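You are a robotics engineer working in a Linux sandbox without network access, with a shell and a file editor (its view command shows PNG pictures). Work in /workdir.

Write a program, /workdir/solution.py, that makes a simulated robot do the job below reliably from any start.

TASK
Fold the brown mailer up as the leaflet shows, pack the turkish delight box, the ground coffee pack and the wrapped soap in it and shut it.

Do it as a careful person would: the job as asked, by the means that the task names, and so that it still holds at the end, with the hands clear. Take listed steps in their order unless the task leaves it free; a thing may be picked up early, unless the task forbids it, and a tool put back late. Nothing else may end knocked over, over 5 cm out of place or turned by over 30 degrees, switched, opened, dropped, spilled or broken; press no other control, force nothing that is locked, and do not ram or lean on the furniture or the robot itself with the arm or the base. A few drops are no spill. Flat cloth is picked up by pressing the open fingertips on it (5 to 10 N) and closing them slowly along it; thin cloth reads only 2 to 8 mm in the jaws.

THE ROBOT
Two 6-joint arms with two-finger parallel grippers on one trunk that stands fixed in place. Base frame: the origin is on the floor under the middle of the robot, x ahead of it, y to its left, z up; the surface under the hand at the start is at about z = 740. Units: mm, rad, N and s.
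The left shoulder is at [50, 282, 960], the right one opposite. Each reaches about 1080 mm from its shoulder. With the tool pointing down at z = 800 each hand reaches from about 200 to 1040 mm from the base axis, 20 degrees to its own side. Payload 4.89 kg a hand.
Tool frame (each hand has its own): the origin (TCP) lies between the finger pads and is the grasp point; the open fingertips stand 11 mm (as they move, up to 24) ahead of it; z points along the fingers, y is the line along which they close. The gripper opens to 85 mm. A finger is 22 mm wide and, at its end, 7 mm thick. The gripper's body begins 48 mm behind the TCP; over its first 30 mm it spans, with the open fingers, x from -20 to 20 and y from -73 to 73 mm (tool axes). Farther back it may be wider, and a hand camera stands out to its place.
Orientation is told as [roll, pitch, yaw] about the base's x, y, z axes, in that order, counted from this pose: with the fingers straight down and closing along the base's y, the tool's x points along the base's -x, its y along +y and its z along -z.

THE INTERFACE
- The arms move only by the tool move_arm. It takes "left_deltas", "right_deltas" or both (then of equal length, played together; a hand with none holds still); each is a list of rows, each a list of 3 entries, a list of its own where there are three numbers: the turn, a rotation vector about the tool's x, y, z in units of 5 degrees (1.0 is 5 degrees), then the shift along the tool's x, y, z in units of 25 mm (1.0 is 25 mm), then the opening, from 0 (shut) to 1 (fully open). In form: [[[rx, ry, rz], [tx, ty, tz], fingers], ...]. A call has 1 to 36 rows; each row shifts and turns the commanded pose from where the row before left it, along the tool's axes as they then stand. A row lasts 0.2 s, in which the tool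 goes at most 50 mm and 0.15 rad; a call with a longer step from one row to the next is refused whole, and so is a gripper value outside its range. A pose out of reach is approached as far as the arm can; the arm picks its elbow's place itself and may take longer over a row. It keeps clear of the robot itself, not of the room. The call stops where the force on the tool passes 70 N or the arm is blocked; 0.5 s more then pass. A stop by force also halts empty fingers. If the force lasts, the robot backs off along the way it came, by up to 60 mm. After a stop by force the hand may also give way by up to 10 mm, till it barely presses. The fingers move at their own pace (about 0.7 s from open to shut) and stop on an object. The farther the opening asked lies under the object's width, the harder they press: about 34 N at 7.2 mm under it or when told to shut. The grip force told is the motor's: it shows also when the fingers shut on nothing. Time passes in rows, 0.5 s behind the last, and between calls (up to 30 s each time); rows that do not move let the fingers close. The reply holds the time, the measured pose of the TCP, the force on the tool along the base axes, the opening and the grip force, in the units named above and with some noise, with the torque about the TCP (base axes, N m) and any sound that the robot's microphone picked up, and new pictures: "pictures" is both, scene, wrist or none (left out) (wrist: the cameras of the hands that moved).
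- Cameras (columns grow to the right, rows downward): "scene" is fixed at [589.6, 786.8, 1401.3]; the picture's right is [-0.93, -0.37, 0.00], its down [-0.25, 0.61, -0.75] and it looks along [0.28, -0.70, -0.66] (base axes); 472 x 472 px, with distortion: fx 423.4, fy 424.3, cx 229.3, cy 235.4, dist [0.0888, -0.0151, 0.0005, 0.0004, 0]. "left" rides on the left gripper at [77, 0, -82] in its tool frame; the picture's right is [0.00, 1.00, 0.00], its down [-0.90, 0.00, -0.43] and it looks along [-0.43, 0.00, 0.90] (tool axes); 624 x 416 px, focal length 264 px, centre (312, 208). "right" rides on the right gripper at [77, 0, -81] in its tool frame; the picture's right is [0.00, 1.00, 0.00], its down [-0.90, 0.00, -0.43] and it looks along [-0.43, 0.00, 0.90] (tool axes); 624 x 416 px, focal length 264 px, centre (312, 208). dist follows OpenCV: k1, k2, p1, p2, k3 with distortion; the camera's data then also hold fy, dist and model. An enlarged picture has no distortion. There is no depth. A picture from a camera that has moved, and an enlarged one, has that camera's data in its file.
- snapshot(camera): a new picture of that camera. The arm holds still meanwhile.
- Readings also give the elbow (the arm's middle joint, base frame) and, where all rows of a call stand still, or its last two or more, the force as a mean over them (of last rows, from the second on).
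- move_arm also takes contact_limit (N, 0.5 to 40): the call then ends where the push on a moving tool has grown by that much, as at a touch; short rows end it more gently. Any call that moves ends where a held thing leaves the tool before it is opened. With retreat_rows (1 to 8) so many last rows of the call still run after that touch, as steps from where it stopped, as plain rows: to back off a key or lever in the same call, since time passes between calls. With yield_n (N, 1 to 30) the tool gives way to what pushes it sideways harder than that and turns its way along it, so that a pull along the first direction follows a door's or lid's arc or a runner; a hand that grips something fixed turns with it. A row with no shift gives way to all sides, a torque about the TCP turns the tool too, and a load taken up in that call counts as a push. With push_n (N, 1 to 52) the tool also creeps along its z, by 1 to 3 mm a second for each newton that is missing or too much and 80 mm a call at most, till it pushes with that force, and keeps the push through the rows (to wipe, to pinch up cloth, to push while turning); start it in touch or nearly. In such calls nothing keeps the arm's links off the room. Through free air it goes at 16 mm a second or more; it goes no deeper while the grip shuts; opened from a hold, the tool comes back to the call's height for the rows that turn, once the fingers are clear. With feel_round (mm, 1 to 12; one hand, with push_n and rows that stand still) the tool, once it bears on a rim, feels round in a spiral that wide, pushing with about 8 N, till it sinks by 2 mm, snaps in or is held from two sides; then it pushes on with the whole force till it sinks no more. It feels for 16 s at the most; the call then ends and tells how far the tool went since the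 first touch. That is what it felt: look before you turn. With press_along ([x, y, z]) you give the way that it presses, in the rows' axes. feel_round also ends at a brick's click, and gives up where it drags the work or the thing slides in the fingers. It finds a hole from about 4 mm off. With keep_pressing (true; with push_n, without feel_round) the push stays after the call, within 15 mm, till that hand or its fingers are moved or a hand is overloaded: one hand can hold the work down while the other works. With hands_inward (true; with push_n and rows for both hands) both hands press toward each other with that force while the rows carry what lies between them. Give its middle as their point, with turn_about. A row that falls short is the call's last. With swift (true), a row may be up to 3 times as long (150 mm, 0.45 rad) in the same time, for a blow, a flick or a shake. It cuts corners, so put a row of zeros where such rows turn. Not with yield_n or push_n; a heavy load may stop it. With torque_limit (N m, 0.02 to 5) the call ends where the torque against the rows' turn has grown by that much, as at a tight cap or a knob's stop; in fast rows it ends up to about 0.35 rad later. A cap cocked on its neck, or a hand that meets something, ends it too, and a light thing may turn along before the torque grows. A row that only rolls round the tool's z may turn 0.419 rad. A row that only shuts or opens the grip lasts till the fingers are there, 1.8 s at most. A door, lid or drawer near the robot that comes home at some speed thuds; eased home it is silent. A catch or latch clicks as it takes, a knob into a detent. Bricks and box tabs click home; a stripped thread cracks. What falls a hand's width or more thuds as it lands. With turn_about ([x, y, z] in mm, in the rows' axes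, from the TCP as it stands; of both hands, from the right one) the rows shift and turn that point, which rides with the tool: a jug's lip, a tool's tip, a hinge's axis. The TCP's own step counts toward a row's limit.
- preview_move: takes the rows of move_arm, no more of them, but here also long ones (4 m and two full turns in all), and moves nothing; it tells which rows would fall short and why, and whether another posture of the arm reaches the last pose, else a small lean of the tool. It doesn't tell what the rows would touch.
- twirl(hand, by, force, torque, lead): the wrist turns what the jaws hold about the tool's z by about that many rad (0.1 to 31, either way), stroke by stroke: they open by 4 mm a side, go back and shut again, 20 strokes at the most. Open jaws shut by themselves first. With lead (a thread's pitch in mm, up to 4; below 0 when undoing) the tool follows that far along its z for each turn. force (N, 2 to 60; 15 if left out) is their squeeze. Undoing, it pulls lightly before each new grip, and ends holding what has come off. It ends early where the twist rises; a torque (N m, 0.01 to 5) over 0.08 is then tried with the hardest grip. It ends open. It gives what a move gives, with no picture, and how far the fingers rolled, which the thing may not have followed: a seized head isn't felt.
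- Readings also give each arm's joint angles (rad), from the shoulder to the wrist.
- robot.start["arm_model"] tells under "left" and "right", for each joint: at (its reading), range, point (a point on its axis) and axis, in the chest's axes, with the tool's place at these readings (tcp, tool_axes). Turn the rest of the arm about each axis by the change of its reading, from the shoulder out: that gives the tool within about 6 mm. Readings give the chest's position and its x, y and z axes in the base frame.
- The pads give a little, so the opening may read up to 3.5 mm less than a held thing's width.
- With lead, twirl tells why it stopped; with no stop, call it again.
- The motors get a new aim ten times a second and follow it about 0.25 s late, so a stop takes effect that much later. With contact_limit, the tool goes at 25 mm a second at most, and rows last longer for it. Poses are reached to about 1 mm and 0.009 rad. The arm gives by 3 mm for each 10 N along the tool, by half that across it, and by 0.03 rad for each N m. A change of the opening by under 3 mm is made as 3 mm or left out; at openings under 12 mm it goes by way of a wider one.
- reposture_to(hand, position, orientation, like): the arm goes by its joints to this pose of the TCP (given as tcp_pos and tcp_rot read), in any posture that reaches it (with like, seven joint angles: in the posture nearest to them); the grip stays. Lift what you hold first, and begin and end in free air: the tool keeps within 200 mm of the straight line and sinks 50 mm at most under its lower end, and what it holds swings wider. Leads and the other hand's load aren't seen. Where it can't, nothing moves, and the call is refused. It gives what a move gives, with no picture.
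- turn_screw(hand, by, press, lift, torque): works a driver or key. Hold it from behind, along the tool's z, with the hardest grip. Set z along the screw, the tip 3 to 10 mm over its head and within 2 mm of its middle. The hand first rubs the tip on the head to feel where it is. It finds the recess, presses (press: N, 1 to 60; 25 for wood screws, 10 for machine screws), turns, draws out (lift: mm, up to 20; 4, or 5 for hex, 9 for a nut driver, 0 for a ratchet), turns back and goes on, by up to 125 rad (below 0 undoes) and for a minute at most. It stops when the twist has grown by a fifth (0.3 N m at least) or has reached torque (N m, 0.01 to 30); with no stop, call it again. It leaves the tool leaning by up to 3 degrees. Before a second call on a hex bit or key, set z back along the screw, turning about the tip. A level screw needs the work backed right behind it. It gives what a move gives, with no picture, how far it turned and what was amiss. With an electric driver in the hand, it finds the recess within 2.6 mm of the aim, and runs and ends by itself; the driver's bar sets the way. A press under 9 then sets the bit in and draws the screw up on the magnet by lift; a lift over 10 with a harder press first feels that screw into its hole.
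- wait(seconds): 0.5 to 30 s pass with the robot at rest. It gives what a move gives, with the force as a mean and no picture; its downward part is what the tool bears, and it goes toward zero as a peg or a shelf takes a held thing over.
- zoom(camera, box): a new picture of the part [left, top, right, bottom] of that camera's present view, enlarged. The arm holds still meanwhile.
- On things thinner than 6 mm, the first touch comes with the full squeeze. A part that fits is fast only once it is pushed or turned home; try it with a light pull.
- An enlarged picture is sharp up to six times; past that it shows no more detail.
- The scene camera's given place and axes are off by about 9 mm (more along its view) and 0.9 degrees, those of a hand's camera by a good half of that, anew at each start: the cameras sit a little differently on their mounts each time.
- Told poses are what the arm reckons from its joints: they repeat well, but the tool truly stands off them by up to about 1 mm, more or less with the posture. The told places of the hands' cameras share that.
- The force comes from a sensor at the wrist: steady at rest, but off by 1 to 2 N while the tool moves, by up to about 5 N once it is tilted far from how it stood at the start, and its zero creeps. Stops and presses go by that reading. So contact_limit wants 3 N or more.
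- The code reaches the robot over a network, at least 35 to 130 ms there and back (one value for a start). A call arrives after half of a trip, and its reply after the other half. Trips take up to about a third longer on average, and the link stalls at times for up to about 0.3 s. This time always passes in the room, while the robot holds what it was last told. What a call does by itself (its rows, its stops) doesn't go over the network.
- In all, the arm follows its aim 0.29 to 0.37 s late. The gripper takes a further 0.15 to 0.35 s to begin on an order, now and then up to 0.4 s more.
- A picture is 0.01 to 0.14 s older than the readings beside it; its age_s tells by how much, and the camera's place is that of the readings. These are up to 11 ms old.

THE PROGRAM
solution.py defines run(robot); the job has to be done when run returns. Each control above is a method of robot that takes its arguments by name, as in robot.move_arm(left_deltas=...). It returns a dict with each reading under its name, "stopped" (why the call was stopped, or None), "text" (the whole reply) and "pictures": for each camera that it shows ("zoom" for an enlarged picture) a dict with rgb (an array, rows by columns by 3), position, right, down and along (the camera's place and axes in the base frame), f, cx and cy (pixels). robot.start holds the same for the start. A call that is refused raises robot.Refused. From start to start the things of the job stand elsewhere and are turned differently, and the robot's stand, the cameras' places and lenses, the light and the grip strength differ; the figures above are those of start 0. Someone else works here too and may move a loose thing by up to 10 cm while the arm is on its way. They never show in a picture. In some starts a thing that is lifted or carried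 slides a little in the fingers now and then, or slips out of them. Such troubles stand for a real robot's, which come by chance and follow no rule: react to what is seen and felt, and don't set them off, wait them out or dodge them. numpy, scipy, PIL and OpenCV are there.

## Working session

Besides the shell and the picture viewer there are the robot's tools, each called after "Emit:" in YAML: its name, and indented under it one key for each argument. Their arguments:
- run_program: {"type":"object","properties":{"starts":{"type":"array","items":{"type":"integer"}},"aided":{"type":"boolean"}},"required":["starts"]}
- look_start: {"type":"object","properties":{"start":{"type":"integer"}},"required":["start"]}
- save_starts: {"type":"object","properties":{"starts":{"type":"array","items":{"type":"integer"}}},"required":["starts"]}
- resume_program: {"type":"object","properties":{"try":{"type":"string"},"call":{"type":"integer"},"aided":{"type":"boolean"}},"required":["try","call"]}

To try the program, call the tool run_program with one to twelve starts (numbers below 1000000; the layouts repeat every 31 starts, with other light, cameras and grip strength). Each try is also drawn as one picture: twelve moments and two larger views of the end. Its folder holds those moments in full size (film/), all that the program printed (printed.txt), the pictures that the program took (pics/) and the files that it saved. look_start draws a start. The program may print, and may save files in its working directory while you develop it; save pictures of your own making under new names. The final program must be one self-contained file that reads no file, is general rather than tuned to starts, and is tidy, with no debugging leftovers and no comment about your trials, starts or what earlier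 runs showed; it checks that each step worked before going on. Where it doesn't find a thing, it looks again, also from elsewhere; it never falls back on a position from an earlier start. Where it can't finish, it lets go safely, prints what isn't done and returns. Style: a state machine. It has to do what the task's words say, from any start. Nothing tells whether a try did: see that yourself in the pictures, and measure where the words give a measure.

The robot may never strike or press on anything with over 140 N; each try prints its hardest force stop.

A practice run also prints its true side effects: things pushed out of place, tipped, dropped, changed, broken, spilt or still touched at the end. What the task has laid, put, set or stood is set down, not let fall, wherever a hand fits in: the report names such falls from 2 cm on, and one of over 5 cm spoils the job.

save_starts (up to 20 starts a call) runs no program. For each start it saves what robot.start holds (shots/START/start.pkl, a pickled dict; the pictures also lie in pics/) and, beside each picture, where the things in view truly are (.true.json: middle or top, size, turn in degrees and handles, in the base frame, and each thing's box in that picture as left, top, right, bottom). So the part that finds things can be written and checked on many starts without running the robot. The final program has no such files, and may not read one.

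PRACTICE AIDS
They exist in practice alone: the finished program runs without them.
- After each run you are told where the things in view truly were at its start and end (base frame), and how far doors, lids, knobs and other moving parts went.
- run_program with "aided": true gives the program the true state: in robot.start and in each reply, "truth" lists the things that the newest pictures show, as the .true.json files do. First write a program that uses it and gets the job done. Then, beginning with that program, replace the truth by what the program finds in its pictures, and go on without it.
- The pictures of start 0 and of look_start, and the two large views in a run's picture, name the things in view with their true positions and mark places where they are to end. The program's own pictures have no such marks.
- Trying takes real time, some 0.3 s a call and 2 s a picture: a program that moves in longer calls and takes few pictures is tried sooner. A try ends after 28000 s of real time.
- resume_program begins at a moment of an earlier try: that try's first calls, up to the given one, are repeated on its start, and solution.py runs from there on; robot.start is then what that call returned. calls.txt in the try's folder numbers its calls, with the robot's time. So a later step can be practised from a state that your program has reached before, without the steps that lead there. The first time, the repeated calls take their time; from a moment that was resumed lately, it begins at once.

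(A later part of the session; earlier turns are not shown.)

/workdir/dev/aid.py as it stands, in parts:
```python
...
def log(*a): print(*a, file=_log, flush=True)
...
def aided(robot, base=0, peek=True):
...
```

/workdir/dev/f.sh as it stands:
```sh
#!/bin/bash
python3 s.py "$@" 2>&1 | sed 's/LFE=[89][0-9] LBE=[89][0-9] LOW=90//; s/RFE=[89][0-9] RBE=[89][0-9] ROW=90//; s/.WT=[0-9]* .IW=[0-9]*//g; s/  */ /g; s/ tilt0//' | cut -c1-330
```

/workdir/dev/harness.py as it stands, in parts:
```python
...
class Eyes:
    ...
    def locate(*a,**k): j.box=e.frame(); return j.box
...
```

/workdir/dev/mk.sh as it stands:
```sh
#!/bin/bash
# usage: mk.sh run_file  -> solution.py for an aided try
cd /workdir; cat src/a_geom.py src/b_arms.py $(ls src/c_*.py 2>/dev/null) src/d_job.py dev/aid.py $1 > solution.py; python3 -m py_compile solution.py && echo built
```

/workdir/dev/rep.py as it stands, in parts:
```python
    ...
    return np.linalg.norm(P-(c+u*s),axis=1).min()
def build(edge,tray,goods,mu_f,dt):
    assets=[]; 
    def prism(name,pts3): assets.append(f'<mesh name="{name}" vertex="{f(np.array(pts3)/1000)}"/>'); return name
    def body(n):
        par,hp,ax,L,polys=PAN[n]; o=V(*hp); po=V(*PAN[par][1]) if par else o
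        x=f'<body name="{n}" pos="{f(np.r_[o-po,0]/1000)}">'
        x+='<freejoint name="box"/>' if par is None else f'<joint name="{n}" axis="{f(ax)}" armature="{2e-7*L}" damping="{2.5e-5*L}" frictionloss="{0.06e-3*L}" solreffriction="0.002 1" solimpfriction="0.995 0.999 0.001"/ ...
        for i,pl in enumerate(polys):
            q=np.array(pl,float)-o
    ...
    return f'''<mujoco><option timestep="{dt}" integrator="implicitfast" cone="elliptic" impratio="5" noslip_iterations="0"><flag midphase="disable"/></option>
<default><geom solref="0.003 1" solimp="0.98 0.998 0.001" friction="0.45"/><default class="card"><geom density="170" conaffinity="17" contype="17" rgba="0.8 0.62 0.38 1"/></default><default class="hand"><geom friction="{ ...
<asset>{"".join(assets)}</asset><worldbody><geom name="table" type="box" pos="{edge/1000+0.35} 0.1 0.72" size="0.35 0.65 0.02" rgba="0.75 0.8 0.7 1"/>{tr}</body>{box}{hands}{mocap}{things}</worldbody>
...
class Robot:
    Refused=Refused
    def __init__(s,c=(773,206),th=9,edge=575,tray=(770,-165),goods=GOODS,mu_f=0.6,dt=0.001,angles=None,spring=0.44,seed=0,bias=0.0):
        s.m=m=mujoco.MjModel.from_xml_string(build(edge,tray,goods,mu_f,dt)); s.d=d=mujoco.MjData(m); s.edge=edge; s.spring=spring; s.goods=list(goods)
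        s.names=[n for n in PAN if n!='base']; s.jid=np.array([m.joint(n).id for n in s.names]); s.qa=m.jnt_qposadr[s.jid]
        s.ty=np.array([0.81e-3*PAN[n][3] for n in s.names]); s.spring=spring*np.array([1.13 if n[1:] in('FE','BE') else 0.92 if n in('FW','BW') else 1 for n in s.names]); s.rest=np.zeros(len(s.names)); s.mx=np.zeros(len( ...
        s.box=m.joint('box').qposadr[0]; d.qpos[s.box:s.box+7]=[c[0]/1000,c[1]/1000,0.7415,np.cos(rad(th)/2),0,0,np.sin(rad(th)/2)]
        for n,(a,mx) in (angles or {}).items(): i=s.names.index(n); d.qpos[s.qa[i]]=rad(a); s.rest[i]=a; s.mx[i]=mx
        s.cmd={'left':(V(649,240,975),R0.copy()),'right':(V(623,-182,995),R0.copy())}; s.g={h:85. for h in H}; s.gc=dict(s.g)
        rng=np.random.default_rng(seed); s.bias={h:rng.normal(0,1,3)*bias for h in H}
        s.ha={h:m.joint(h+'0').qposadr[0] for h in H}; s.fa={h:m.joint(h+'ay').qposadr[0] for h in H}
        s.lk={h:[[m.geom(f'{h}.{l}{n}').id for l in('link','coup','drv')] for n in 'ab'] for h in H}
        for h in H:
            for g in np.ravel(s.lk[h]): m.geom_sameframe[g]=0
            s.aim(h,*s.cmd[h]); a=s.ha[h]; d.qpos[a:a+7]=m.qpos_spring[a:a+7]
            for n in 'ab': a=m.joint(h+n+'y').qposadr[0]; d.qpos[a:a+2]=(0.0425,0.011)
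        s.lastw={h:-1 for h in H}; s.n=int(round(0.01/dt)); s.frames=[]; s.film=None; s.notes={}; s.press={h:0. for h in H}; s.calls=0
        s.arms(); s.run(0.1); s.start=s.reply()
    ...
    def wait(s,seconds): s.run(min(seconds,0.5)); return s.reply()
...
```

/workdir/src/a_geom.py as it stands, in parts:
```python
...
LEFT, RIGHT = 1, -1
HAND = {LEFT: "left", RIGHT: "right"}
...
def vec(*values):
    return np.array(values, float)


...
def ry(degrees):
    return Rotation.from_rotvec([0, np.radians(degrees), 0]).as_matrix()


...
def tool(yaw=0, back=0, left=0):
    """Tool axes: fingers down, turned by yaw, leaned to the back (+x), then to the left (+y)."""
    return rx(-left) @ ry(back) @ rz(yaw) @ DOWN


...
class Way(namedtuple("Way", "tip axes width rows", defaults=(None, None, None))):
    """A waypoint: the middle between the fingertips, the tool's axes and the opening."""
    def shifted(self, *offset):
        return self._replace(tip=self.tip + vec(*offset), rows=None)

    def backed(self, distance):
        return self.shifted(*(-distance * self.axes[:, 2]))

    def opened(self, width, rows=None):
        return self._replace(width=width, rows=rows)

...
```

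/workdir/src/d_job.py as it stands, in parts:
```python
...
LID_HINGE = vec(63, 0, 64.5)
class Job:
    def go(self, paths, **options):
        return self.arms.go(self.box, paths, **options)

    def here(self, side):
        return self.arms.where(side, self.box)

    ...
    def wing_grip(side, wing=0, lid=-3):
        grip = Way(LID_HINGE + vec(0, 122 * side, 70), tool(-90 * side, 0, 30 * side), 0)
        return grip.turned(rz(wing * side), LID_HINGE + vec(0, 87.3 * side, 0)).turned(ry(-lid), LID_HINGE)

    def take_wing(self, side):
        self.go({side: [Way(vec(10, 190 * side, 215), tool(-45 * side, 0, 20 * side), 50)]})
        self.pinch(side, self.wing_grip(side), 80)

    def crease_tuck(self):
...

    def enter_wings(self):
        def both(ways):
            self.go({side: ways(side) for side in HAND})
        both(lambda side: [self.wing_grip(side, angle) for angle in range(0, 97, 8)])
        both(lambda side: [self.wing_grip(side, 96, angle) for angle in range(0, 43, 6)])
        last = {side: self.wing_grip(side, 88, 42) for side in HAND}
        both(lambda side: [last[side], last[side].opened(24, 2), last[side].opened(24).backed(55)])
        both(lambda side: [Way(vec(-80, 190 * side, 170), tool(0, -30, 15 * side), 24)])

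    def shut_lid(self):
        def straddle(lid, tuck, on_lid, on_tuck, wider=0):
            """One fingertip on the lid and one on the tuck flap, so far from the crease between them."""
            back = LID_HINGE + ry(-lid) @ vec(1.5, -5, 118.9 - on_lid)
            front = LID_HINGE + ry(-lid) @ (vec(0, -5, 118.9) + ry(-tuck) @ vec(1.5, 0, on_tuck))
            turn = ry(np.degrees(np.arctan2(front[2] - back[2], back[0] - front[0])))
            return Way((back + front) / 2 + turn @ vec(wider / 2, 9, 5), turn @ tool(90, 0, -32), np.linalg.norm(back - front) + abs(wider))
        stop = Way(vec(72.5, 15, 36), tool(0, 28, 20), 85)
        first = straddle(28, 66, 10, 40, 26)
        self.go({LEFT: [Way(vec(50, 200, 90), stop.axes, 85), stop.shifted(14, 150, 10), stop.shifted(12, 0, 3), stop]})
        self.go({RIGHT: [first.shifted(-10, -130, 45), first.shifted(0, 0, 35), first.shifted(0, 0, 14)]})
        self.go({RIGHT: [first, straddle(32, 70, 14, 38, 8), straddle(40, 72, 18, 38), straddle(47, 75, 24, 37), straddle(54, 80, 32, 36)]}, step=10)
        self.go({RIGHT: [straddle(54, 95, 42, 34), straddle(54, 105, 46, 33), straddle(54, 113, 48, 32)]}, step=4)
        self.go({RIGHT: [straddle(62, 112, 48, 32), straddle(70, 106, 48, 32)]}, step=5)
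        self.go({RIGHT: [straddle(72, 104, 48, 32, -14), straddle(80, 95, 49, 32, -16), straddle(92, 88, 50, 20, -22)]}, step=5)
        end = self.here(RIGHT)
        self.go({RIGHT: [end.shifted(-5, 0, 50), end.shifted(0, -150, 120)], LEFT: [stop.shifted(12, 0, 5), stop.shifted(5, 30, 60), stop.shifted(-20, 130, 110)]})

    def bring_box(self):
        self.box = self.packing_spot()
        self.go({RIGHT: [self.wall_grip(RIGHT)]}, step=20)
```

```bash
cd /workdir/dev; cat harness.py s.py; ls /tmp/st_*
```

```text
"""Runs stages of the program in the replica, with the truth (plus noise) in place of vision."""
import sys,time,pickle,os,glob; sys.path.insert(0,'/workdir/dev')
import rep, numpy as np
np.set_printoptions(precision=1,suppress=True,linewidth=200)
def load(parts=('a_geom','b_arms','d_job')):
    G={}; 
    for p in parts: exec(compile(open(f'/workdir/src/{p}.py').read(),p,'exec'),G)
    return G
LAY={'nom':dict(c=(639,235),th=0,edge=575,tray=(770,-165)),'far':dict(c=(737,312),th=0,edge=675,tray=(870,-65),goods={k:((c[0]+100,c[1]+100,c[2]),y,s,col) for k,(c,y,s,col) in rep.GOODS.items()})}
class Eyes:
    def __init__(s,G,r,noise=0,seed=0): s.G=G; s.r=r; s.noise=noise; s.rng=np.random.default_rng(seed)
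    def frame(s):
        p,R=s.r.boxpose(); e=s.rng.normal(0,1,3)*s.noise
        return s.G['Frame'](p[0]+e[0],p[1]+e[1],np.degrees(np.arctan2(R[1,0],R[0,0]))+0.5*e[2])
def make(lay='nom',load_from=None,noise=0,seed=0,verbose=True,**kw):
    G=load(); r=rep.Robot(**{**LAY[lay],**kw},seed=seed)
    if load_from: r.load(f'/tmp/st_{lay}_{load_from}.pkl')
    j=G['Job'].__new__(G['Job']); j.arms=A=G['Arms'](r); e=Eyes(G,r,noise,seed); j.edge=r.edge
    for sd,h in G['HAND'].items(): A.aim[sd]=A.measured(sd,r.g[h])
    j.box=e.frame()
    def locate(*a,**k): j.box=e.frame(); return j.box
    j.locate=locate
    def find_good(g):
        n=[k for k in r.goods if k in g.name][0]; a=r.m.joint(n).qposadr[0]; q=r.d.qpos[a:a+7]; yaw=np.degrees(2*np.arctan2(q[6],q[3]))+(0 if n=='delight' else 90)
        er=e.rng.normal(0,1,3)*noise
        return G['Frame'](q[0]*1000+er[0],q[1]*1000+er[1],(yaw+70)%180-70+er[2])
    j.find_good=find_good; j.packing_spot=lambda:G['Frame'](r.edge+66,LAY[lay]['tray'][1]+130+165,0)
    def goods():
        p,R=r.boxpose(); out=[]
        for n in r.goods:
            a=r.m.joint(n).qposadr[0]; q=r.d.qpos[a:a+7]; out.append(f"{n}{R.T@(q[:3]*1000-p)} {np.degrees(2*np.arctan2(q[6],q[3])):.0f}")
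        print(*out)
    j.goods=goods
    go=A.go
    def go2(*a,**k):
        try: return go(*a,**k)
        finally:
            if verbose: print(f'{r.d.time:5.1f} L{sys._getframe(2).f_lineno} {r.state()} | {r.report()}')
    A.go=go2
    return G,r,j
"""usage: s.py layout from|- stage,stage,... [key=value ...]"""
from harness import *
lay,frm,stages=sys.argv[1:4]; o=dict(film=2.0,views=((215,25),),half=330,off=(40,0,70),cols=6,noise=0,seed=0,skip=('arm0','arm1','arm2'),kw={},t0=0,save=1)
for a in sys.argv[4:]: k,v=a.split('=',1); o[k]=eval(v)
G,r,j=make(lay,None if frm=='-' else frm,noise=o['noise'],seed=o['seed'],**o['kw']); r.view={k:o[k] for k in('views','half','off','skip')}
r.film=[o['film'],r.d.time+o['t0']] if o['film'] else None
try:
    for st in stages.split(','):
        print('==',st); n,*args=st.split(':'); getattr(j,n)(*[G[a] for a in args])
        if o['save']: r.save(f'/tmp/st_{lay}_{st}.pkl')
finally:
    r.shot('end'); r.montage('/workdir/m.png',o['cols'])
/tmp/st_far_bring_box.pkl
/tmp/st_far_crease_back_wall.pkl
/tmp/st_far_crease_tuck.pkl
/tmp/st_far_enter_wings.pkl
/tmp/st_far_fold_ears:LEFT.pkl
/tmp/st_far_fold_ears:RIGHT.pkl
/tmp/st_far_fold_front_wall.pkl
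/tmp/st_far_goods.pkl
/tmp/st_far_grip_blank.pkl
/tmp/st_far_let_go:LEFT.pkl
/tmp/st_far_let_go:RIGHT.pkl
/tmp/st_far_locate.pkl
/tmp/st_far_lock_side:LEFT.pkl
/tmp/st_far_pack:COFFEE.pkl
/tmp/st_far_pack:DELIGHT.pkl
/tmp/st_far_pack:SOAP.pkl
/tmp/st_far_pre_clamp.pkl
/tmp/st_far_raise_back_wall.pkl
/tmp/st_far_roll_side:LEFT.pkl
/tmp/st_far_roll_side:RIGHT.pkl
/tmp/st_far_seat_side:LEFT.pkl
/tmp/st_far_shut_lid.pkl
/tmp/st_far_take_front_wall:RIGHT.pkl
/tmp/st_far_take_wing:LEFT.pkl
/tmp/st_far_take_wing:RIGHT.pkl
/tmp/st_nom_bw.pkl
/tmp/st_nom_bw1.pkl
/tmp/st_nom_crease_back_wall.pkl
/tmp/st_nom_fold_ears:LEFT.pkl
/tmp/st_nom_fold_ears:RIGHT.pkl
/tmp/st_nom_fold_front_wall.pkl
/tmp/st_nom_fw.pkl
/tmp/st_nom_grip_blank.pkl
/tmp/st_nom_let_go:LEFT.pkl
/tmp/st_nom_let_go:RIGHT.pkl
/tmp/st_nom_locate.pkl
/tmp/st_nom_raise_back_wall.pkl
/tmp/st_nom_roll_side:LEFT.pkl
/tmp/st_nom_roll_side:RIGHT.pkl
/tmp/st_nom_take_front_wall:RIGHT.pkl
```

```bash
cd /workdir/dev; python3 - <<'E'
s=open('rep.py').read()
s=s.replace("def build(edge,tray,goods,mu_f,dt):","def build(edge,tray,goods,mu_f,dt,mu_c=0.45):")
s=s.replace('<geom density="170"','<geom friction="{mu_c}" density="170"')
s=s.replace("seed=0,bias=0.0):","seed=0,bias=0.0,mu_c=0.45):").replace("build(edge,tray,goods,mu_f,dt))","build(edge,tray,goods,mu_f,dt,mu_c))")
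open('rep.py','w').write(s)
E
for m in 0.3 0.15; do ./f.sh far take_wing:LEFT enter_wings film=0 save=0 kw="dict(mu_c=$m)"; done
```

```text
== enter_wings
190.8 L206 (733.9,229.6,-0.0) th0.6 FW=92 BW=87 TF=63 LLW=96 RLW=96 | l.pada/LLW:36 l.padb/LLW:34 r.pada/RLW:34 r.padb/RLW:35
192.7 L206 (738.4,229.5,0.3) th0.5 FW=92 BW=92 LID=40 TF=63 LLW=96 RLW=96 | l.pada/LLW:35 l.padb/LLW:34 r.pada/RLW:34 r.padb/RLW:35
194.0 L206 (738.3,229.8,-0.0) th0.4 FW=92 BW=92 LID=20 TF=63 LLW=86 RLW=86 | l.pada/LLW:34 l.padb/LLW:35 r.pada/RLW:34 r.padb/RLW:34
195.5 L206 (738.3,229.8,-0.0) th0.4 FW=92 BW=92 LID=20 TF=63 LLW=86 RLW=86 | 
== enter_wings
190.8 L206 (734.0,229.6,-0.0) th0.6 FW=92 BW=87 TF=63 LLW=96 RLW=96 | l.pada/LLW:36 l.padb/LLW:34 r.pada/RLW:34 r.padb/RLW:35
192.7 L206 (738.4,229.5,0.3) th0.5 FW=92 BW=92 LID=40 TF=63 LLW=96 RLW=96 | l.pada/LLW:35 l.padb/LLW:34 r.pada/RLW:34 r.padb/RLW:35
194.0 L206 (738.3,229.8,-0.0) th0.4 FW=92 BW=92 LID=12 TF=63 LLW=83 RLW=84 | l.pada/LLW:34 l.padb/LLW:35 r.pada/RLW:34 r.padb/RLW:34
195.5 L206 (738.3,229.8,-0.0) th0.4 FW=92 BW=92 LID=12 TF=63 LLW=83 RLW=83 | 
```

```bash
cd /workdir; python3 - <<'E'
s=open('src/d_job.py').read()
a=s.index("    def enter_wings(self):"); b=s.index("    def bring_box(self):")
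new='''    def enter_wings(self):
        self.go({side: [self.wing_grip(side, angle) for angle in range(0, 97, 8)] for side in HAND})
        self.go({side: [self.wing_grip(side, 96, angle) for angle in range(0, 46, 5)] for side in HAND})

    def leave_wing(self, side):
        last = self.wing_grip(side, 88, 45)
        self.go({side: [last, last.opened(24, 2), last.opened(24).backed(55), Way(vec(-80, 190 * side, 170), tool(0, -30, 15 * side), 24)]})

    @staticmethod
    def straddle(lid, tuck, on_lid, on_tuck, wider=0):
        """One fingertip on the lid and one on the tuck flap, so far from the crease between them."""
        back = LID_HINGE + ry(-lid) @ vec(1.5, -5, 118.9 - on_lid)
        front = LID_HINGE + ry(-lid) @ (vec(0, -5, 118.9) + ry(-tuck) @ vec(1.5, 0, on_tuck))
        turn = ry(np.degrees(np.arctan2(front[2] - back[2], back[0] - front[0])))
        return Way((back + front) / 2 + turn @ vec(wider / 2, 9, 5), turn @ tool(90, 0, -32), np.linalg.norm(back - front) + abs(wider))

    def take_lid(self):
        self.leave_wing(RIGHT)
        first = self.straddle(43, 62, 22, 37, 20)
        self.go({RIGHT: [first.shifted(-10, -130, 45), first.shifted(0, 0, 35), first.shifted(0, 0, 14)]})
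        self.go({RIGHT: [first, self.straddle(44, 66, 22, 37)]}, step=10)
        self.leave_wing(LEFT)

    def shut_lid(self):
        straddle = self.straddle
        stop = Way(vec(72.5, 15, 36), tool(0, 28, 20), 85)
        self.go({LEFT: [Way(vec(50, 200, 90), stop.axes, 85), stop.shifted(14, 150, 10), stop.shifted(12, 0, 3), stop]})
        self.go({RIGHT: [straddle(47, 75, 24, 37), straddle(54, 80, 32, 36)]}, step=10)
        self.go({RIGHT: [straddle(54, 95, 42, 34), straddle(54, 105, 46, 33), straddle(54, 113, 48, 32)]}, step=4)
        self.go({RIGHT: [straddle(62, 112, 48, 32), straddle(70, 106, 48, 32)]}, step=5)
        self.go({RIGHT: [straddle(72, 104, 48, 32, -14), straddle(80, 95, 49, 32, -16), straddle(92, 88, 50, 20, -22)]}, step=5)
        end = self.here(RIGHT)
        self.go({RIGHT: [end.shifted(-5, 0, 50), end.shifted(0, -150, 120)], LEFT: [stop.shifted(12, 0, 5), stop.shifted(5, 30, 60), stop.shifted(-20, 130, 110)]})

'''
open('src/d_job.py','w').write(s[:a]+new+s[b:])
E
cd dev; ./f.sh far take_wing:LEFT enter_wings,take_lid,shut_lid film=1.5 save=0 kw="dict(mu_c=0.2)" half=240 t0=4
```

```text
== enter_wings
190.8 L205 (734.0,229.6,-0.0) th0.6 FW=92 BW=87 TF=63 LLW=96 RLW=96 | l.pada/LLW:36 l.padb/LLW:34 r.pada/RLW:34 r.padb/RLW:35
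193.1 L206 (738.3,229.5,0.3) th0.4 FW=92 BW=92 LID=43 TF=63 LLW=96 RLW=96 | l.pada/LLW:35 l.padb/LLW:34 r.pada/RLW:34 r.padb/RLW:35
== take_lid
195.6 L210 (738.5,229.5,0.0) th0.5 FW=92 BW=92 LID=44 TF=63 LLW=96 RLW=88 | l.pada/LLW:34 l.padb/LLW:35 r.pada/RLW:34 r.padb/RLW:34
199.1 L223 (738.5,229.6,0.0) th0.5 FW=92 BW=92 LID=44 TF=63 LLW=96 RLW=88 | l.pada/LLW:34 l.padb/LLW:34
200.2 L224 (739.1,229.7,0.0) th0.6 FW=92 BW=92 LID=44 TF=64 LLW=95 RLW=88 | l.pada/LLW:34 l.padb/LLW:34 l.linkb/TF:3 r.pada/TF:3
202.7 L210 (739.3,229.9,-0.0) th0.7 FW=92 BW=92 LID=43 TF=65 LLW=88 RLW=88 | r.pada/TF:1 l.pada/LLW:33 l.padb/LLW:35
== shut_lid
206.0 L230 (736.7,229.9,-0.0) th0.8 FW=92 BW=92 LID=42 TF=68 LLW=88 RLW=88 | r.pada/TF:1 r.padb/LID:1 l.pada/BW:4 l.padb/BW:5
206.9 L231 (736.6,229.9,-0.0) th0.8 FW=92 BW=92 LID=52 TF=82 LLW=88 RLW=88 | l.pada/BW:1 l.padb/BW:1 r.pada/TF:2 r.padb/LID:3
208.4 L232 (736.7,229.9,-0.0) th0.8 FW=92 BW=92 LID=52 TF=114 LLW=88 RLW=88 | l.pada/BW:1 l.padb/BW:2 r.padb/LID:4 r.pada/TF:4
209.9 L233 (736.7,229.9,-0.0) th0.8 FW=92 BW=92 LID=67 TF=108 LLW=89 RLW=89 | l.pada/BW:1 l.padb/BW:1 r.pada/TF:4 r.padb/LID:6
211.8 L234 (733.1,230.5,13.5) th0.6 tilt13 FW=77 BW=92 LID=82 TF=91 LLW=89 RLW=89 | l.pada/BW:1 r.padb/LID:5 r.pada/TF:1 r.pada/FW:66 FORCE STOP:70
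Traceback (most recent call last):
 File "/workdir/dev/s.py", line 9, in <module>
 print('==',st); n,*args=st.split(':'); getattr(j,n)(*[G[a] for a in args])
 ~~~~~~~~~~~~^^^^^^^^^^^^^^^^^^^^^^^
 File "d_job", line 234, in shut_lid
 File "d_job", line 14, in go
 File "/workdir/dev/harness.py", line 36, in go2
 try: return go(*a,**k)
 ~~^^^^^^^^
 File "b_arms", line 87, in go
Trouble: force
```

View /workdir/m.png

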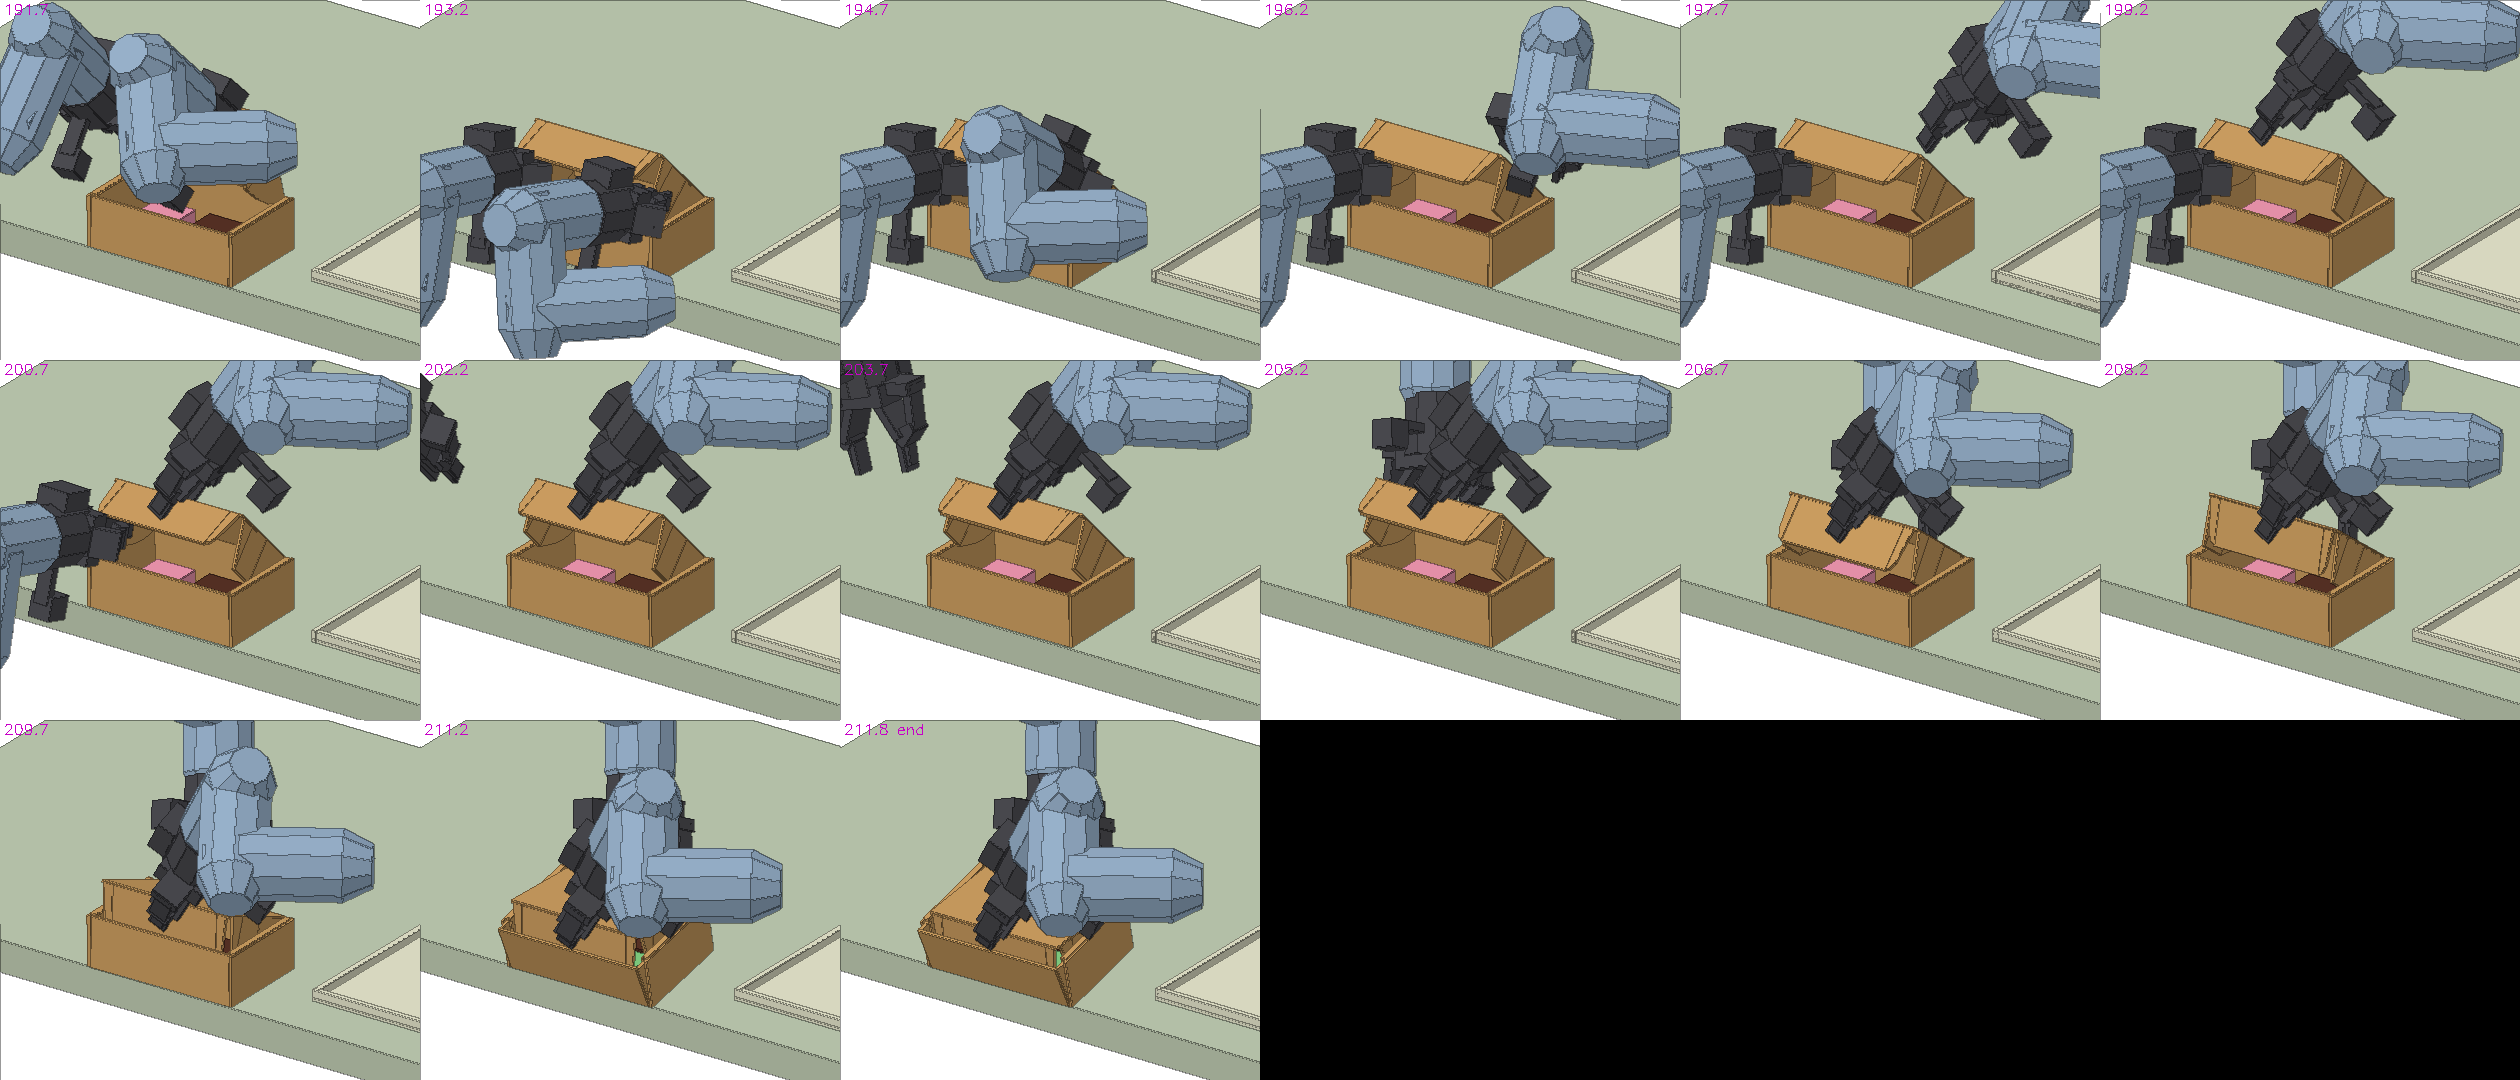

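```bash
cd /workdir; python3 - <<'E'
s=open('src/d_job.py').read()
s=s.replace('''        straddle = self.straddle
''','''        def push(lid, slope, width):
            """The rear fingertip stays on the lid while the front one swings clear."""
            back = LID_HINGE + ry(-lid) @ vec(1.5, -5, 71)
            return Way(back + ry(slope) @ vec(-width / 2, 9, 5), ry(slope) @ tool(90, 0, -32), width)
        straddle = self.straddle
''')
s=s.replace("[straddle(72, 104, 48, 32, -14), straddle(80, 95, 49, 32, -16), straddle(92, 88, 50, 20, -22)]}, step=5)","[push(70, -12, 62), push(71, -5, 75), push(74, 2, 75), push(93, 2, 75), push(93, 2, 75)._replace(rows=2)]}, step=5)")
open('src/d_job.py','w').write(s)
E
cd dev; (./f.sh far take_wing:LEFT enter_wings,take_lid,shut_lid film=0 save=0 kw="dict(mu_c=0.2)" | tail -5) ; cat > r20.py <<'E'
def run(robot):
    j, spy = aided(robot, 188)
    j.peeking = False
    j.take_wing(RIGHT); j.crease_tuck(); j.take_wing(LEFT); j.peeking = True; j.enter_wings(); j.take_lid(); j.shut_lid()
    spy.wait(seconds=3); j.locate(); spy.snapshot(camera='right'); spy.snapshot(camera='left')
    spy.wait(seconds=20); j.locate(); log(spy.truth)
E
./mk.sh dev/r20.py
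```

```text
206.9 L235 (736.6,229.9,-0.0) th0.8 FW=92 BW=92 LID=52 TF=82 LLW=88 RLW=88 | l.pada/BW:1 l.padb/BW:1 r.pada/TF:2 r.padb/LID:3
208.4 L236 (736.7,229.9,-0.0) th0.8 FW=92 BW=92 LID=52 TF=114 LLW=88 RLW=88 | l.pada/BW:1 l.padb/BW:2 r.padb/LID:4 r.pada/TF:4
209.9 L237 (736.7,229.9,-0.0) th0.8 FW=92 BW=92 LID=67 TF=108 LLW=89 RLW=89 | l.pada/BW:1 l.padb/BW:1 r.pada/TF:4 r.padb/LID:6
212.6 L238 (732.9,230.8,-0.0) th0.5 FW=87 BW=92 LID=90 TF=89 LLW=88 RLW=88 | r.padb/LID:8 l.pada/BW:1 l.padb/BW:1 r.pada/TF:1
214.1 L240 (732.9,230.8,-0.0) th0.5 FW=87 BW=92 LID=90 TF=89 LLW=88 RLW=88 | 
built
```

Emit:
resume_program:
  try: "019_start2"
  call: 188
  aided: true

```text
start 2: the program ran to its end; ended at 368 s after 38 calls; force stops 0; side effects: none; picture: runs/020_start2/film.png
truly, at the start (base frame, mm): brown mailer middle [784.0, 305.0, 741.0], turned -75.0 degrees; turkish delight box middle [808.0, -17.0, 755.0], turned -92.0 degrees; brown mailer inside top [788.0, 306.0, 743.0], turned -75.0 degrees; ground coffee pack middle [869.0, -115.0, 754.0], turned -92.0 degrees; wrapped soap middle [933.0, -18.0, 754.0], turned -93.0 degrees; brown mailer left front ear middle [664.0, 400.0, 741.0], turned to -0.0 degrees (shut 90.0, open 0.0); brown mailer front wall middle [694.0, 281.0, 741.0], turned to 0.0 degrees (shut 90.0, open 0.0); brown mailer left outer wall middle [751.0, 430.0, 741.0], turned to 0.0 degrees (shut 90.0, open 0.0); brown mailer left wall top middle [743.0, 464.0, 741.0], turned to 0.0 degrees (shut 90.0, open 0.0); brown mailer left inner wall middle [734.0, 497.0, 741.0], turned to 0.0 degrees (shut 90.0, open 0.0); brown mailer right front ear middle [726.0, 163.0, 741.0], turned to -0.0 degrees (shut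 90.0, open 0.0); brown mailer left back ear middle [842.0, 446.0, 741.0], turned to 0.0 degrees (shut 90.0, open 0.0); cream goods tray middle [866.0, -65.0, 747.0], turned -92.0 degrees; brown mailer right outer wall middle [816.0, 179.0, 741.0], turned to 0.0 degrees (shut 90.0, open 0.0); brown mailer back wall middle [874.0, 328.0, 741.0], turned to -0.0 degrees (shut 90.0, open 0.0); brown mailer right wall top middle [825.0, 145.0, 741.0], turned to 0.0 degrees (shut 90.0, open 0.0)
truly, at the end (base frame, mm): brown mailer left wall top middle [740.0, 324.0, 805.0], turned to 81.2 degrees (shut 90.0, open 0.0); brown mailer left lid wing middle [740.0, 316.0, 779.0], turned to 89.0 degrees (shut 90.0, open 0.0); brown mailer left outer wall middle [740.0, 327.0, 773.0], turned to 89.6 degrees (shut 90.0, open 0.0); brown mailer left inner wall middle [740.0, 320.0, 775.0], turned to 98.1 degrees (shut 90.0, open 0.0); brown mailer right wall top middle [741.0, 133.0, 805.0], turned to 80.6 degrees (shut 90.0, open 0.0); brown mailer right lid wing middle [741.0, 141.0, 779.0], turned to 89.0 degrees (shut 90.0, open 0.0); brown mailer right outer wall middle [741.0, 130.0, 773.0], turned to 89.6 degrees (shut 90.0, open 0.0); brown mailer right inner wall middle [741.0, 137.0, 775.0], turned to 98.6 degrees (shut 90.0, open 0.0); brown mailer lid middle [741.0, 229.0, 802.0], turned to 91.0 degrees (shut 90.0, open 0.0); brown mailer back wall middle [801.0, 229.0, 773.0], turned to 91.2 degrees (shut 90.0, open 0.0); brown mailer tuck flap middle [681.0, 228.0, 772.0], turned to 88.6 degrees (shut 90.0, open 0.0); brown mailer front wall middle [678.0, 228.0, 773.0], turned to 89.2 degrees (shut 90.0, open 0.0); cream goods tray middle [866.0, -65.0, 747.0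], turned -92.0 degrees
truly, parts that move: brown mailer left front ear turns from 90 (shut) to 0 (open) degrees: -0 at the start, -0 to -0 on the way, -0 at the end; brown mailer front wall turns from 90 (shut) to 0 (open) degrees: 0 at the start, 0 to 90 on the way, 89.2 at the end; brown mailer left outer wall turns from 90 (shut) to 0 (open) degrees: 0 at the start, 0 to 89.7 on the way, 89.6 at the end; brown mailer left wall top turns from 90 (shut) to 0 (open) degrees: 0 at the start, 0 to 81.2 on the way, 81.2 at the end; brown mailer left inner wall turns from 90 (shut) to 0 (open) degrees: 0 at the start, 0 to 104.4 on the way, 98.1 at the end; brown mailer right front ear turns from 90 (shut) to 0 (open) degrees: -0 at the start, -0 to -0 on the way, -0 at the end; brown mailer left back ear turns from 90 (shut) to 0 (open) degrees: 0 at the start, 0 to 89.6 on the way, 89.6 at the end; brown mailer right outer wall turns from 90 (shut) to 0 (open) degrees: 0 at the start, 0 to 89.9 on the way, 89.6 at the end
```

```bash
cd /workdir; tail -32 runs/020_start2/log.txt | cut -c1-260; tail -1 runs/020_start2/log.txt | cut -c1-6000; ls runs/020_start2/pics | grep png | tail -22
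```

```text
#192 t290 crease_tuck l:[108.3 -69.  224.8] e[-0.6 -1.2 -0.5] F[-0.7 -0.5  0.8] w0.0
#193 t294 crease_tuck l:[ 17.2 -75.5 165. ] e[-1.4 -0.2  0.2] F[0.4 0.5 4.2] w0.0 r:[  61.8 -121.4  134.5] e[-0.   0.2 -0.1] F[-1.   0.2  3.9] w3.1
#194 t297 crease_tuck l:[ 33.5 115.1 245.8] e[-0.6 -0.5 -0.4] F[-0.7  0.2  1. ] w0.0
#195 t299 take_wing l:[  9.9 189.4 214.5] e[-0.1 -0.6 -0.5] F[-0.3 -0.3  0.9] w50.3
#196 t303 pinch l:[ 66.9 121.5 133.3] e[ 0.3 -0.5 -1.1] F[-0.3  0.1  1. ] w2.7
#197 t307 enter_wings l:[ 32.7  84.  135. ] e[ 0.5  0.3 -1.2] F[ 0.7  2.3 -0.8] w2.7 r:[ 32.3 -83.8 135.8] e[ 0.1 -0.1 -0.4] F[-0.4 -1.2  0.1] w3.1
       (741,230,-0.6) t0 LBE=90 LIW=98 LLW=97 LOW=90 LWT=81 LID=-3 RIW=98 RLW=95 ROW=90 RWT=81 TF=62
#199 t310 enter_wings l:[-11.1  84.   88.8] e[-0.2  0.3 -0.8] F[ 1.2  4.5 -0.5] w3.1 r:[-10.1 -83.9  90.4] e[ 0.8 -0.2  0.9] F[ 1.1 -1.6  4.5] w2.7
       (743,229,-0.0) t0 LBE=90 LIW=98 LLW=96 LOW=90 LWT=81 LID=44 RIW=99 RLW=96 ROW=90 RWT=81 TF=62
#201 t313 leave_wing r:[ -79.9 -189.6  168.3] e[ 0.1  0.4 -1.7] F[0.4 0.1 1.2] w24.2
       (743,229,0.0) t0 BW=91 FW=90 LBE=90 LIW=98 LLW=96 LOW=90 LWT=81 LID=43 RLW=88 RWT=81 TF=62
#203 t318 take_lid r:[-17.5   3.9 156.3] e[ 0.  -0.1 -1.2] F[ 0.6 -0.   2. ] w73.3
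       (744,229,0.0) t0 BW=91 FW=90 LBE=90 LIW=98 LLW=96 LOW=90 LWT=81 LID=43 RLW=88 RWT=81 TF=62
#205 t322 take_lid r:[-28.3   4.1 141.2] e[ 0.4  0.1 -0.8] F[ 0.6 -1.   2.7] w52.3
       (744,229,0.0) t0 BW=91 FW=90 LBE=90 LIW=98 LLW=96 LOW=90 LWT=81 LID=44 RLW=88 RWT=81 TF=66
#207 t325 leave_wing l:[-79.8 190.8 169.7] e[ 0.2  0.8 -0.3] F[0.1 0.6 1.1] w24.2
       (744,228,1.0) t0 BW=91 FW=90 LIW=98 LLW=88 LWT=81 LID=43 RIW=99 RLW=88 ROW=90 RWT=81 TF=66
#209 t330 shut_lid l:[73.2 14.9 34.8] e[ 0.7 -0.1 -1.2] F[ 1.3 -0.7 -0.6] w85.0
       (741,228,1.0) t0 BW=91 FW=90 LBE=90 LIW=98 LLW=88 LOW=90 LWT=81 LID=42 RLW=88 RWT=81 TF=70
#211 t332 shut_lid r:[-33.2   3.5 119.4] e[ 0.7 -0.5  0.8] F[ 1.2 -1.   5. ] w53.8
       (740,228,0.0) t0 BW=91 FW=90 LBE=90 LIW=98 LLW=88 LOW=90 LWT=81 LID=50 RLW=88 RWT=81 TF=86
#213 t334 shut_lid r:[-19.3   4.8 111.2] e[-1.2  0.8  0.7] F[-3.5 -0.6  5.9] w49.5
       (741,229,1.0) t0 BW=91 FW=90 LBE=90 LIW=98 LLW=88 LOW=90 LWT=81 LID=52 RLW=88 RWT=81 TF=112
#215 t337 shut_lid r:[-30.    4.2  86.7] e[-0.6  0.2  0.2] F[-1.7 -0.1  4.5] w53.4
       (741,229,1.0) t0 BW=91 FW=90 LBE=90 LIW=98 LLW=88 LOW=90 LWT=81 LID=67 RLW=88 RWT=81 TF=107
#217 t340 shut_lid r:[-44.9   4.5  69.7] e[0.4 0.5 1.1] F[ 1.  -1.2  6.4] w76.0
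       (740,229,0.0) t0 BW=91 FW=89 LBE=90 LIW=98 LLW=89 LWT=81 LID=91 RIW=99 RLW=89 RWT=81 TF=89
#219 t343 shut_lid r:[ -46.1 -145.5  187.3] e[-0.8  0.5 -1.3] F[ 0.4 -0.4  1.9] w75.7 l:[ 52.4 145.4 145. ] e[-0.1  0.4 -1. ] F[-0.1 -0.6 -0.2] w84.6
       (740,229,0.3) t0 BW=91 LBE=90 LIW=98 LLW=89 LOW=90 LWT=81 LID=91 RIW=99 RLW=89 ROW=90 RWT=81
  locate (740,229,0.3) t0 BW=91 LBE=90 LIW=98 LLW=89 LOW=90 LWT=81 LID=91 RIW=99 RLW=89 ROW=90 RWT=81
  locate (740,229,0.3) t0 BW=91 FW=89 LIW=98 LLW=89 LOW=90 LWT=81 LID=91 RIW=99 RLW=89 ROW=90 RWT=81 TF=89
{'brown mailer': {'name': 'brown mailer', 'centre': [740.0, 229.0, 741.0], 'size': [196.0, 123.0, 3.0], 'yaw': -90.0, 'tilt': 0, 'foot_top_z': [740.0, 743.0]}, 'turkish delight box': {'name': 'turkish delight box', 'centre': [737.0, 281.0, 754.0], 'size': [85.
{'brown mailer': {'name': 'brown mailer', 'centre': [740.0, 229.0, 741.0], 'size': [196.0, 123.0, 3.0], 'yaw': -90.0, 'tilt': 0, 'foot_top_z': [740.0, 743.0]}, 'turkish delight box': {'name': 'turkish delight box', 'centre': [737.0, 281.0, 754.0], 'size': [85.0, 52.0, 22.0], 'yaw': -178.0, 'tilt': 0, 'foot_top_z': [743.0, 765.0]}, 'inside': {'name': 'brown mailer inside', 'top': [744.0, 229.0, 743.0], 'size': [152.0, 96.0], 'yaw': -90.0}, 'ground coffee pack': {'name': 'ground coffee pack', 'centre': [764.0, 200.0, 753.0], 'size': [70.0, 45.0, 20.0], 'yaw': -89.0, 'tilt': 0, 'foot_top_z': [743.0, 763.0]}, 'wrapped soap': {'name': 'wrapped soap', 'centre': [714.0, 201.0, 753.0], 'size': [60.0, 42.0, 20.0], 'yaw': -90.0, 'tilt': 0, 'foot_top_z': [743.0, 763.0]}, 'front wall': {'name': 'brown mailer front wall', 'centre': [678.0, 228.0, 773.0], 'moves': 'turns', 'axis': [-0.01, 1.0, 0.0], 'pivot': [679.0, 228.0, 741.0], 'now': 89.2, 'shut_open': [90.0, 0.0]}, 'lid': {'name':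 'brown mailer lid', 'centre': [741.0, 229.0, 802.0], 'moves': 'turns', 'axis': [0.01, -1.0, 0.0], 'pivot': [800.0, 229.0, 804.0], 'now': 91.0, 'shut_open': [90.0, 0.0]}, 'right wall top': {'name': 'brown mailer right wall top', 'centre': [741.0, 133.0, 805.0], 'moves': 'turns', 'axis': [-1.0, -0.01, 0.0], 'pivot': [741.0, 130.0, 804.0], 'now': 80.6, 'shut_open': [90.0, 0.0]}, 'right inner wall': {'name': 'brown mailer right inner wall', 'centre': [741.0, 137.0, 775.0], 'handles': [[741.0, 138.0, 751.0]], 'moves': 'turns', 'axis': [-1.0, -0.01, 0.0], 'pivot': [741.0, 137.0, 806.0], 'now': 98.6, 'shut_open': [90.0, 0.0]}, 'right outer wall': {'name': 'brown mailer right outer wall', 'centre': [741.0, 130.0, 773.0], 'moves': 'turns', 'axis': [-1.0, -0.01, 0.0], 'pivot': [741.0, 130.0, 741.0], 'now': 89.6, 'shut_open': [90.0, 0.0]}, 'left wall top': {'name': 'brown mailer left wall top', 'centre': [740.0, 324.0, 805.0], 'moves': 'turns', 'axis': [1.0, 0.01, 0.0], 'pivot': [740.0, 327.0, 804.0], 'now': 81.2, 'shut_open': [90.0, 0.0]}, 'tuck flap': {'name': 'brown mailer tuck flap', 'centre': [681.0, 228.0, 772.0], 'handles': [[682.0, 228.0, 752.0]], 'moves': 'turns', 'axis': [0.01, -1.0, 0.0], 'pivot': [681.0, 228.0, 800.0], 'now': 88.6, 'shut_open': [90.0, 0.0]}, 'back wall': {'name': 'brown mailer back wall', 'centre': [801.0, 229.0, 773.0], 'moves': 'turns', 'axis': [0.01, -1.0, 0.0], 'pivot': [802.0, 229.0, 741.0], 'now': 91.2, 'shut_open': [90.0, 0.0]}, 'right lid wing': {'name': 'brown mailer right lid wing', 'centre': [741.0, 141.0, 779.0], 'handles': [[729.0, 141.0, 756.0]], 'moves': 'turns', 'axis': [1.0, 0.01, 0.04], 'pivot': [743.0, 142.0, 802.0], 'now': 89.0, 'shut_open': [90.0, 0.0]}, 'left inner wall': {'name': 'brown mailer left inner wall', 'centre': [740.0,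 320.0, 775.0], 'handles': [[740.0, 320.0, 751.0]], 'moves': 'turns', 'axis': [1.0, 0.01, 0.0], 'pivot': [740.0, 321.0, 806.0], 'now': 98.1, 'shut_open': [90.0, 0.0]}, 'left outer wall': {'name': 'brown mailer left outer wall', 'centre': [740.0, 327.0, 773.0], 'moves': 'turns', 'axis': [1.0, 0.01, 0.0], 'pivot': [740.0, 327.0, 741.0], 'now': 89.6, 'shut_open': [90.0, 0.0]}, 'left lid wing': {'name': 'brown mailer left lid wing', 'centre': [740.0, 316.0, 779.0], 'handles': [[728.0, 316.0, 756.0]], 'moves': 'turns', 'axis': [-1.0, -0.01, -0.04], 'pivot': [742.0, 316.0, 802.0], 'now': 89.0, 'shut_open': [90.0, 0.0]}, 'left back ear': {'name': 'brown mailer left back ear', 'centre': [773.0, 324.0, 771.0], 'handles': [[751.0, 324.0, 767.0]], 'moves': 'turns', 'axis': [-0.02, 0.0, 1.0], 'pivot': [800.0, 324.0, 774.0], 'now': 89.6, 'shut_open': [90.0, 0.0]}, 'cream goods tray': {'name': 'cream goods tray', 'centre': [866.0, -65.0, 747.0], 'size': [260.0, 250.0, 14.0], 'yaw': -92.0, 'tilt': 0, 'foot_top_z': [740.0, 754.0]}}
224_scene.png
225_scene.png
235_scene.png
237_scene.png
239_scene.png
241_scene.png
243_scene.png
245_scene.png
247_scene.png
249_scene.png
251_scene.png
253_scene.png
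255_scene.png
257_scene.png
259_scene.png
260_right.png
261_left.png
264_scene.png
```

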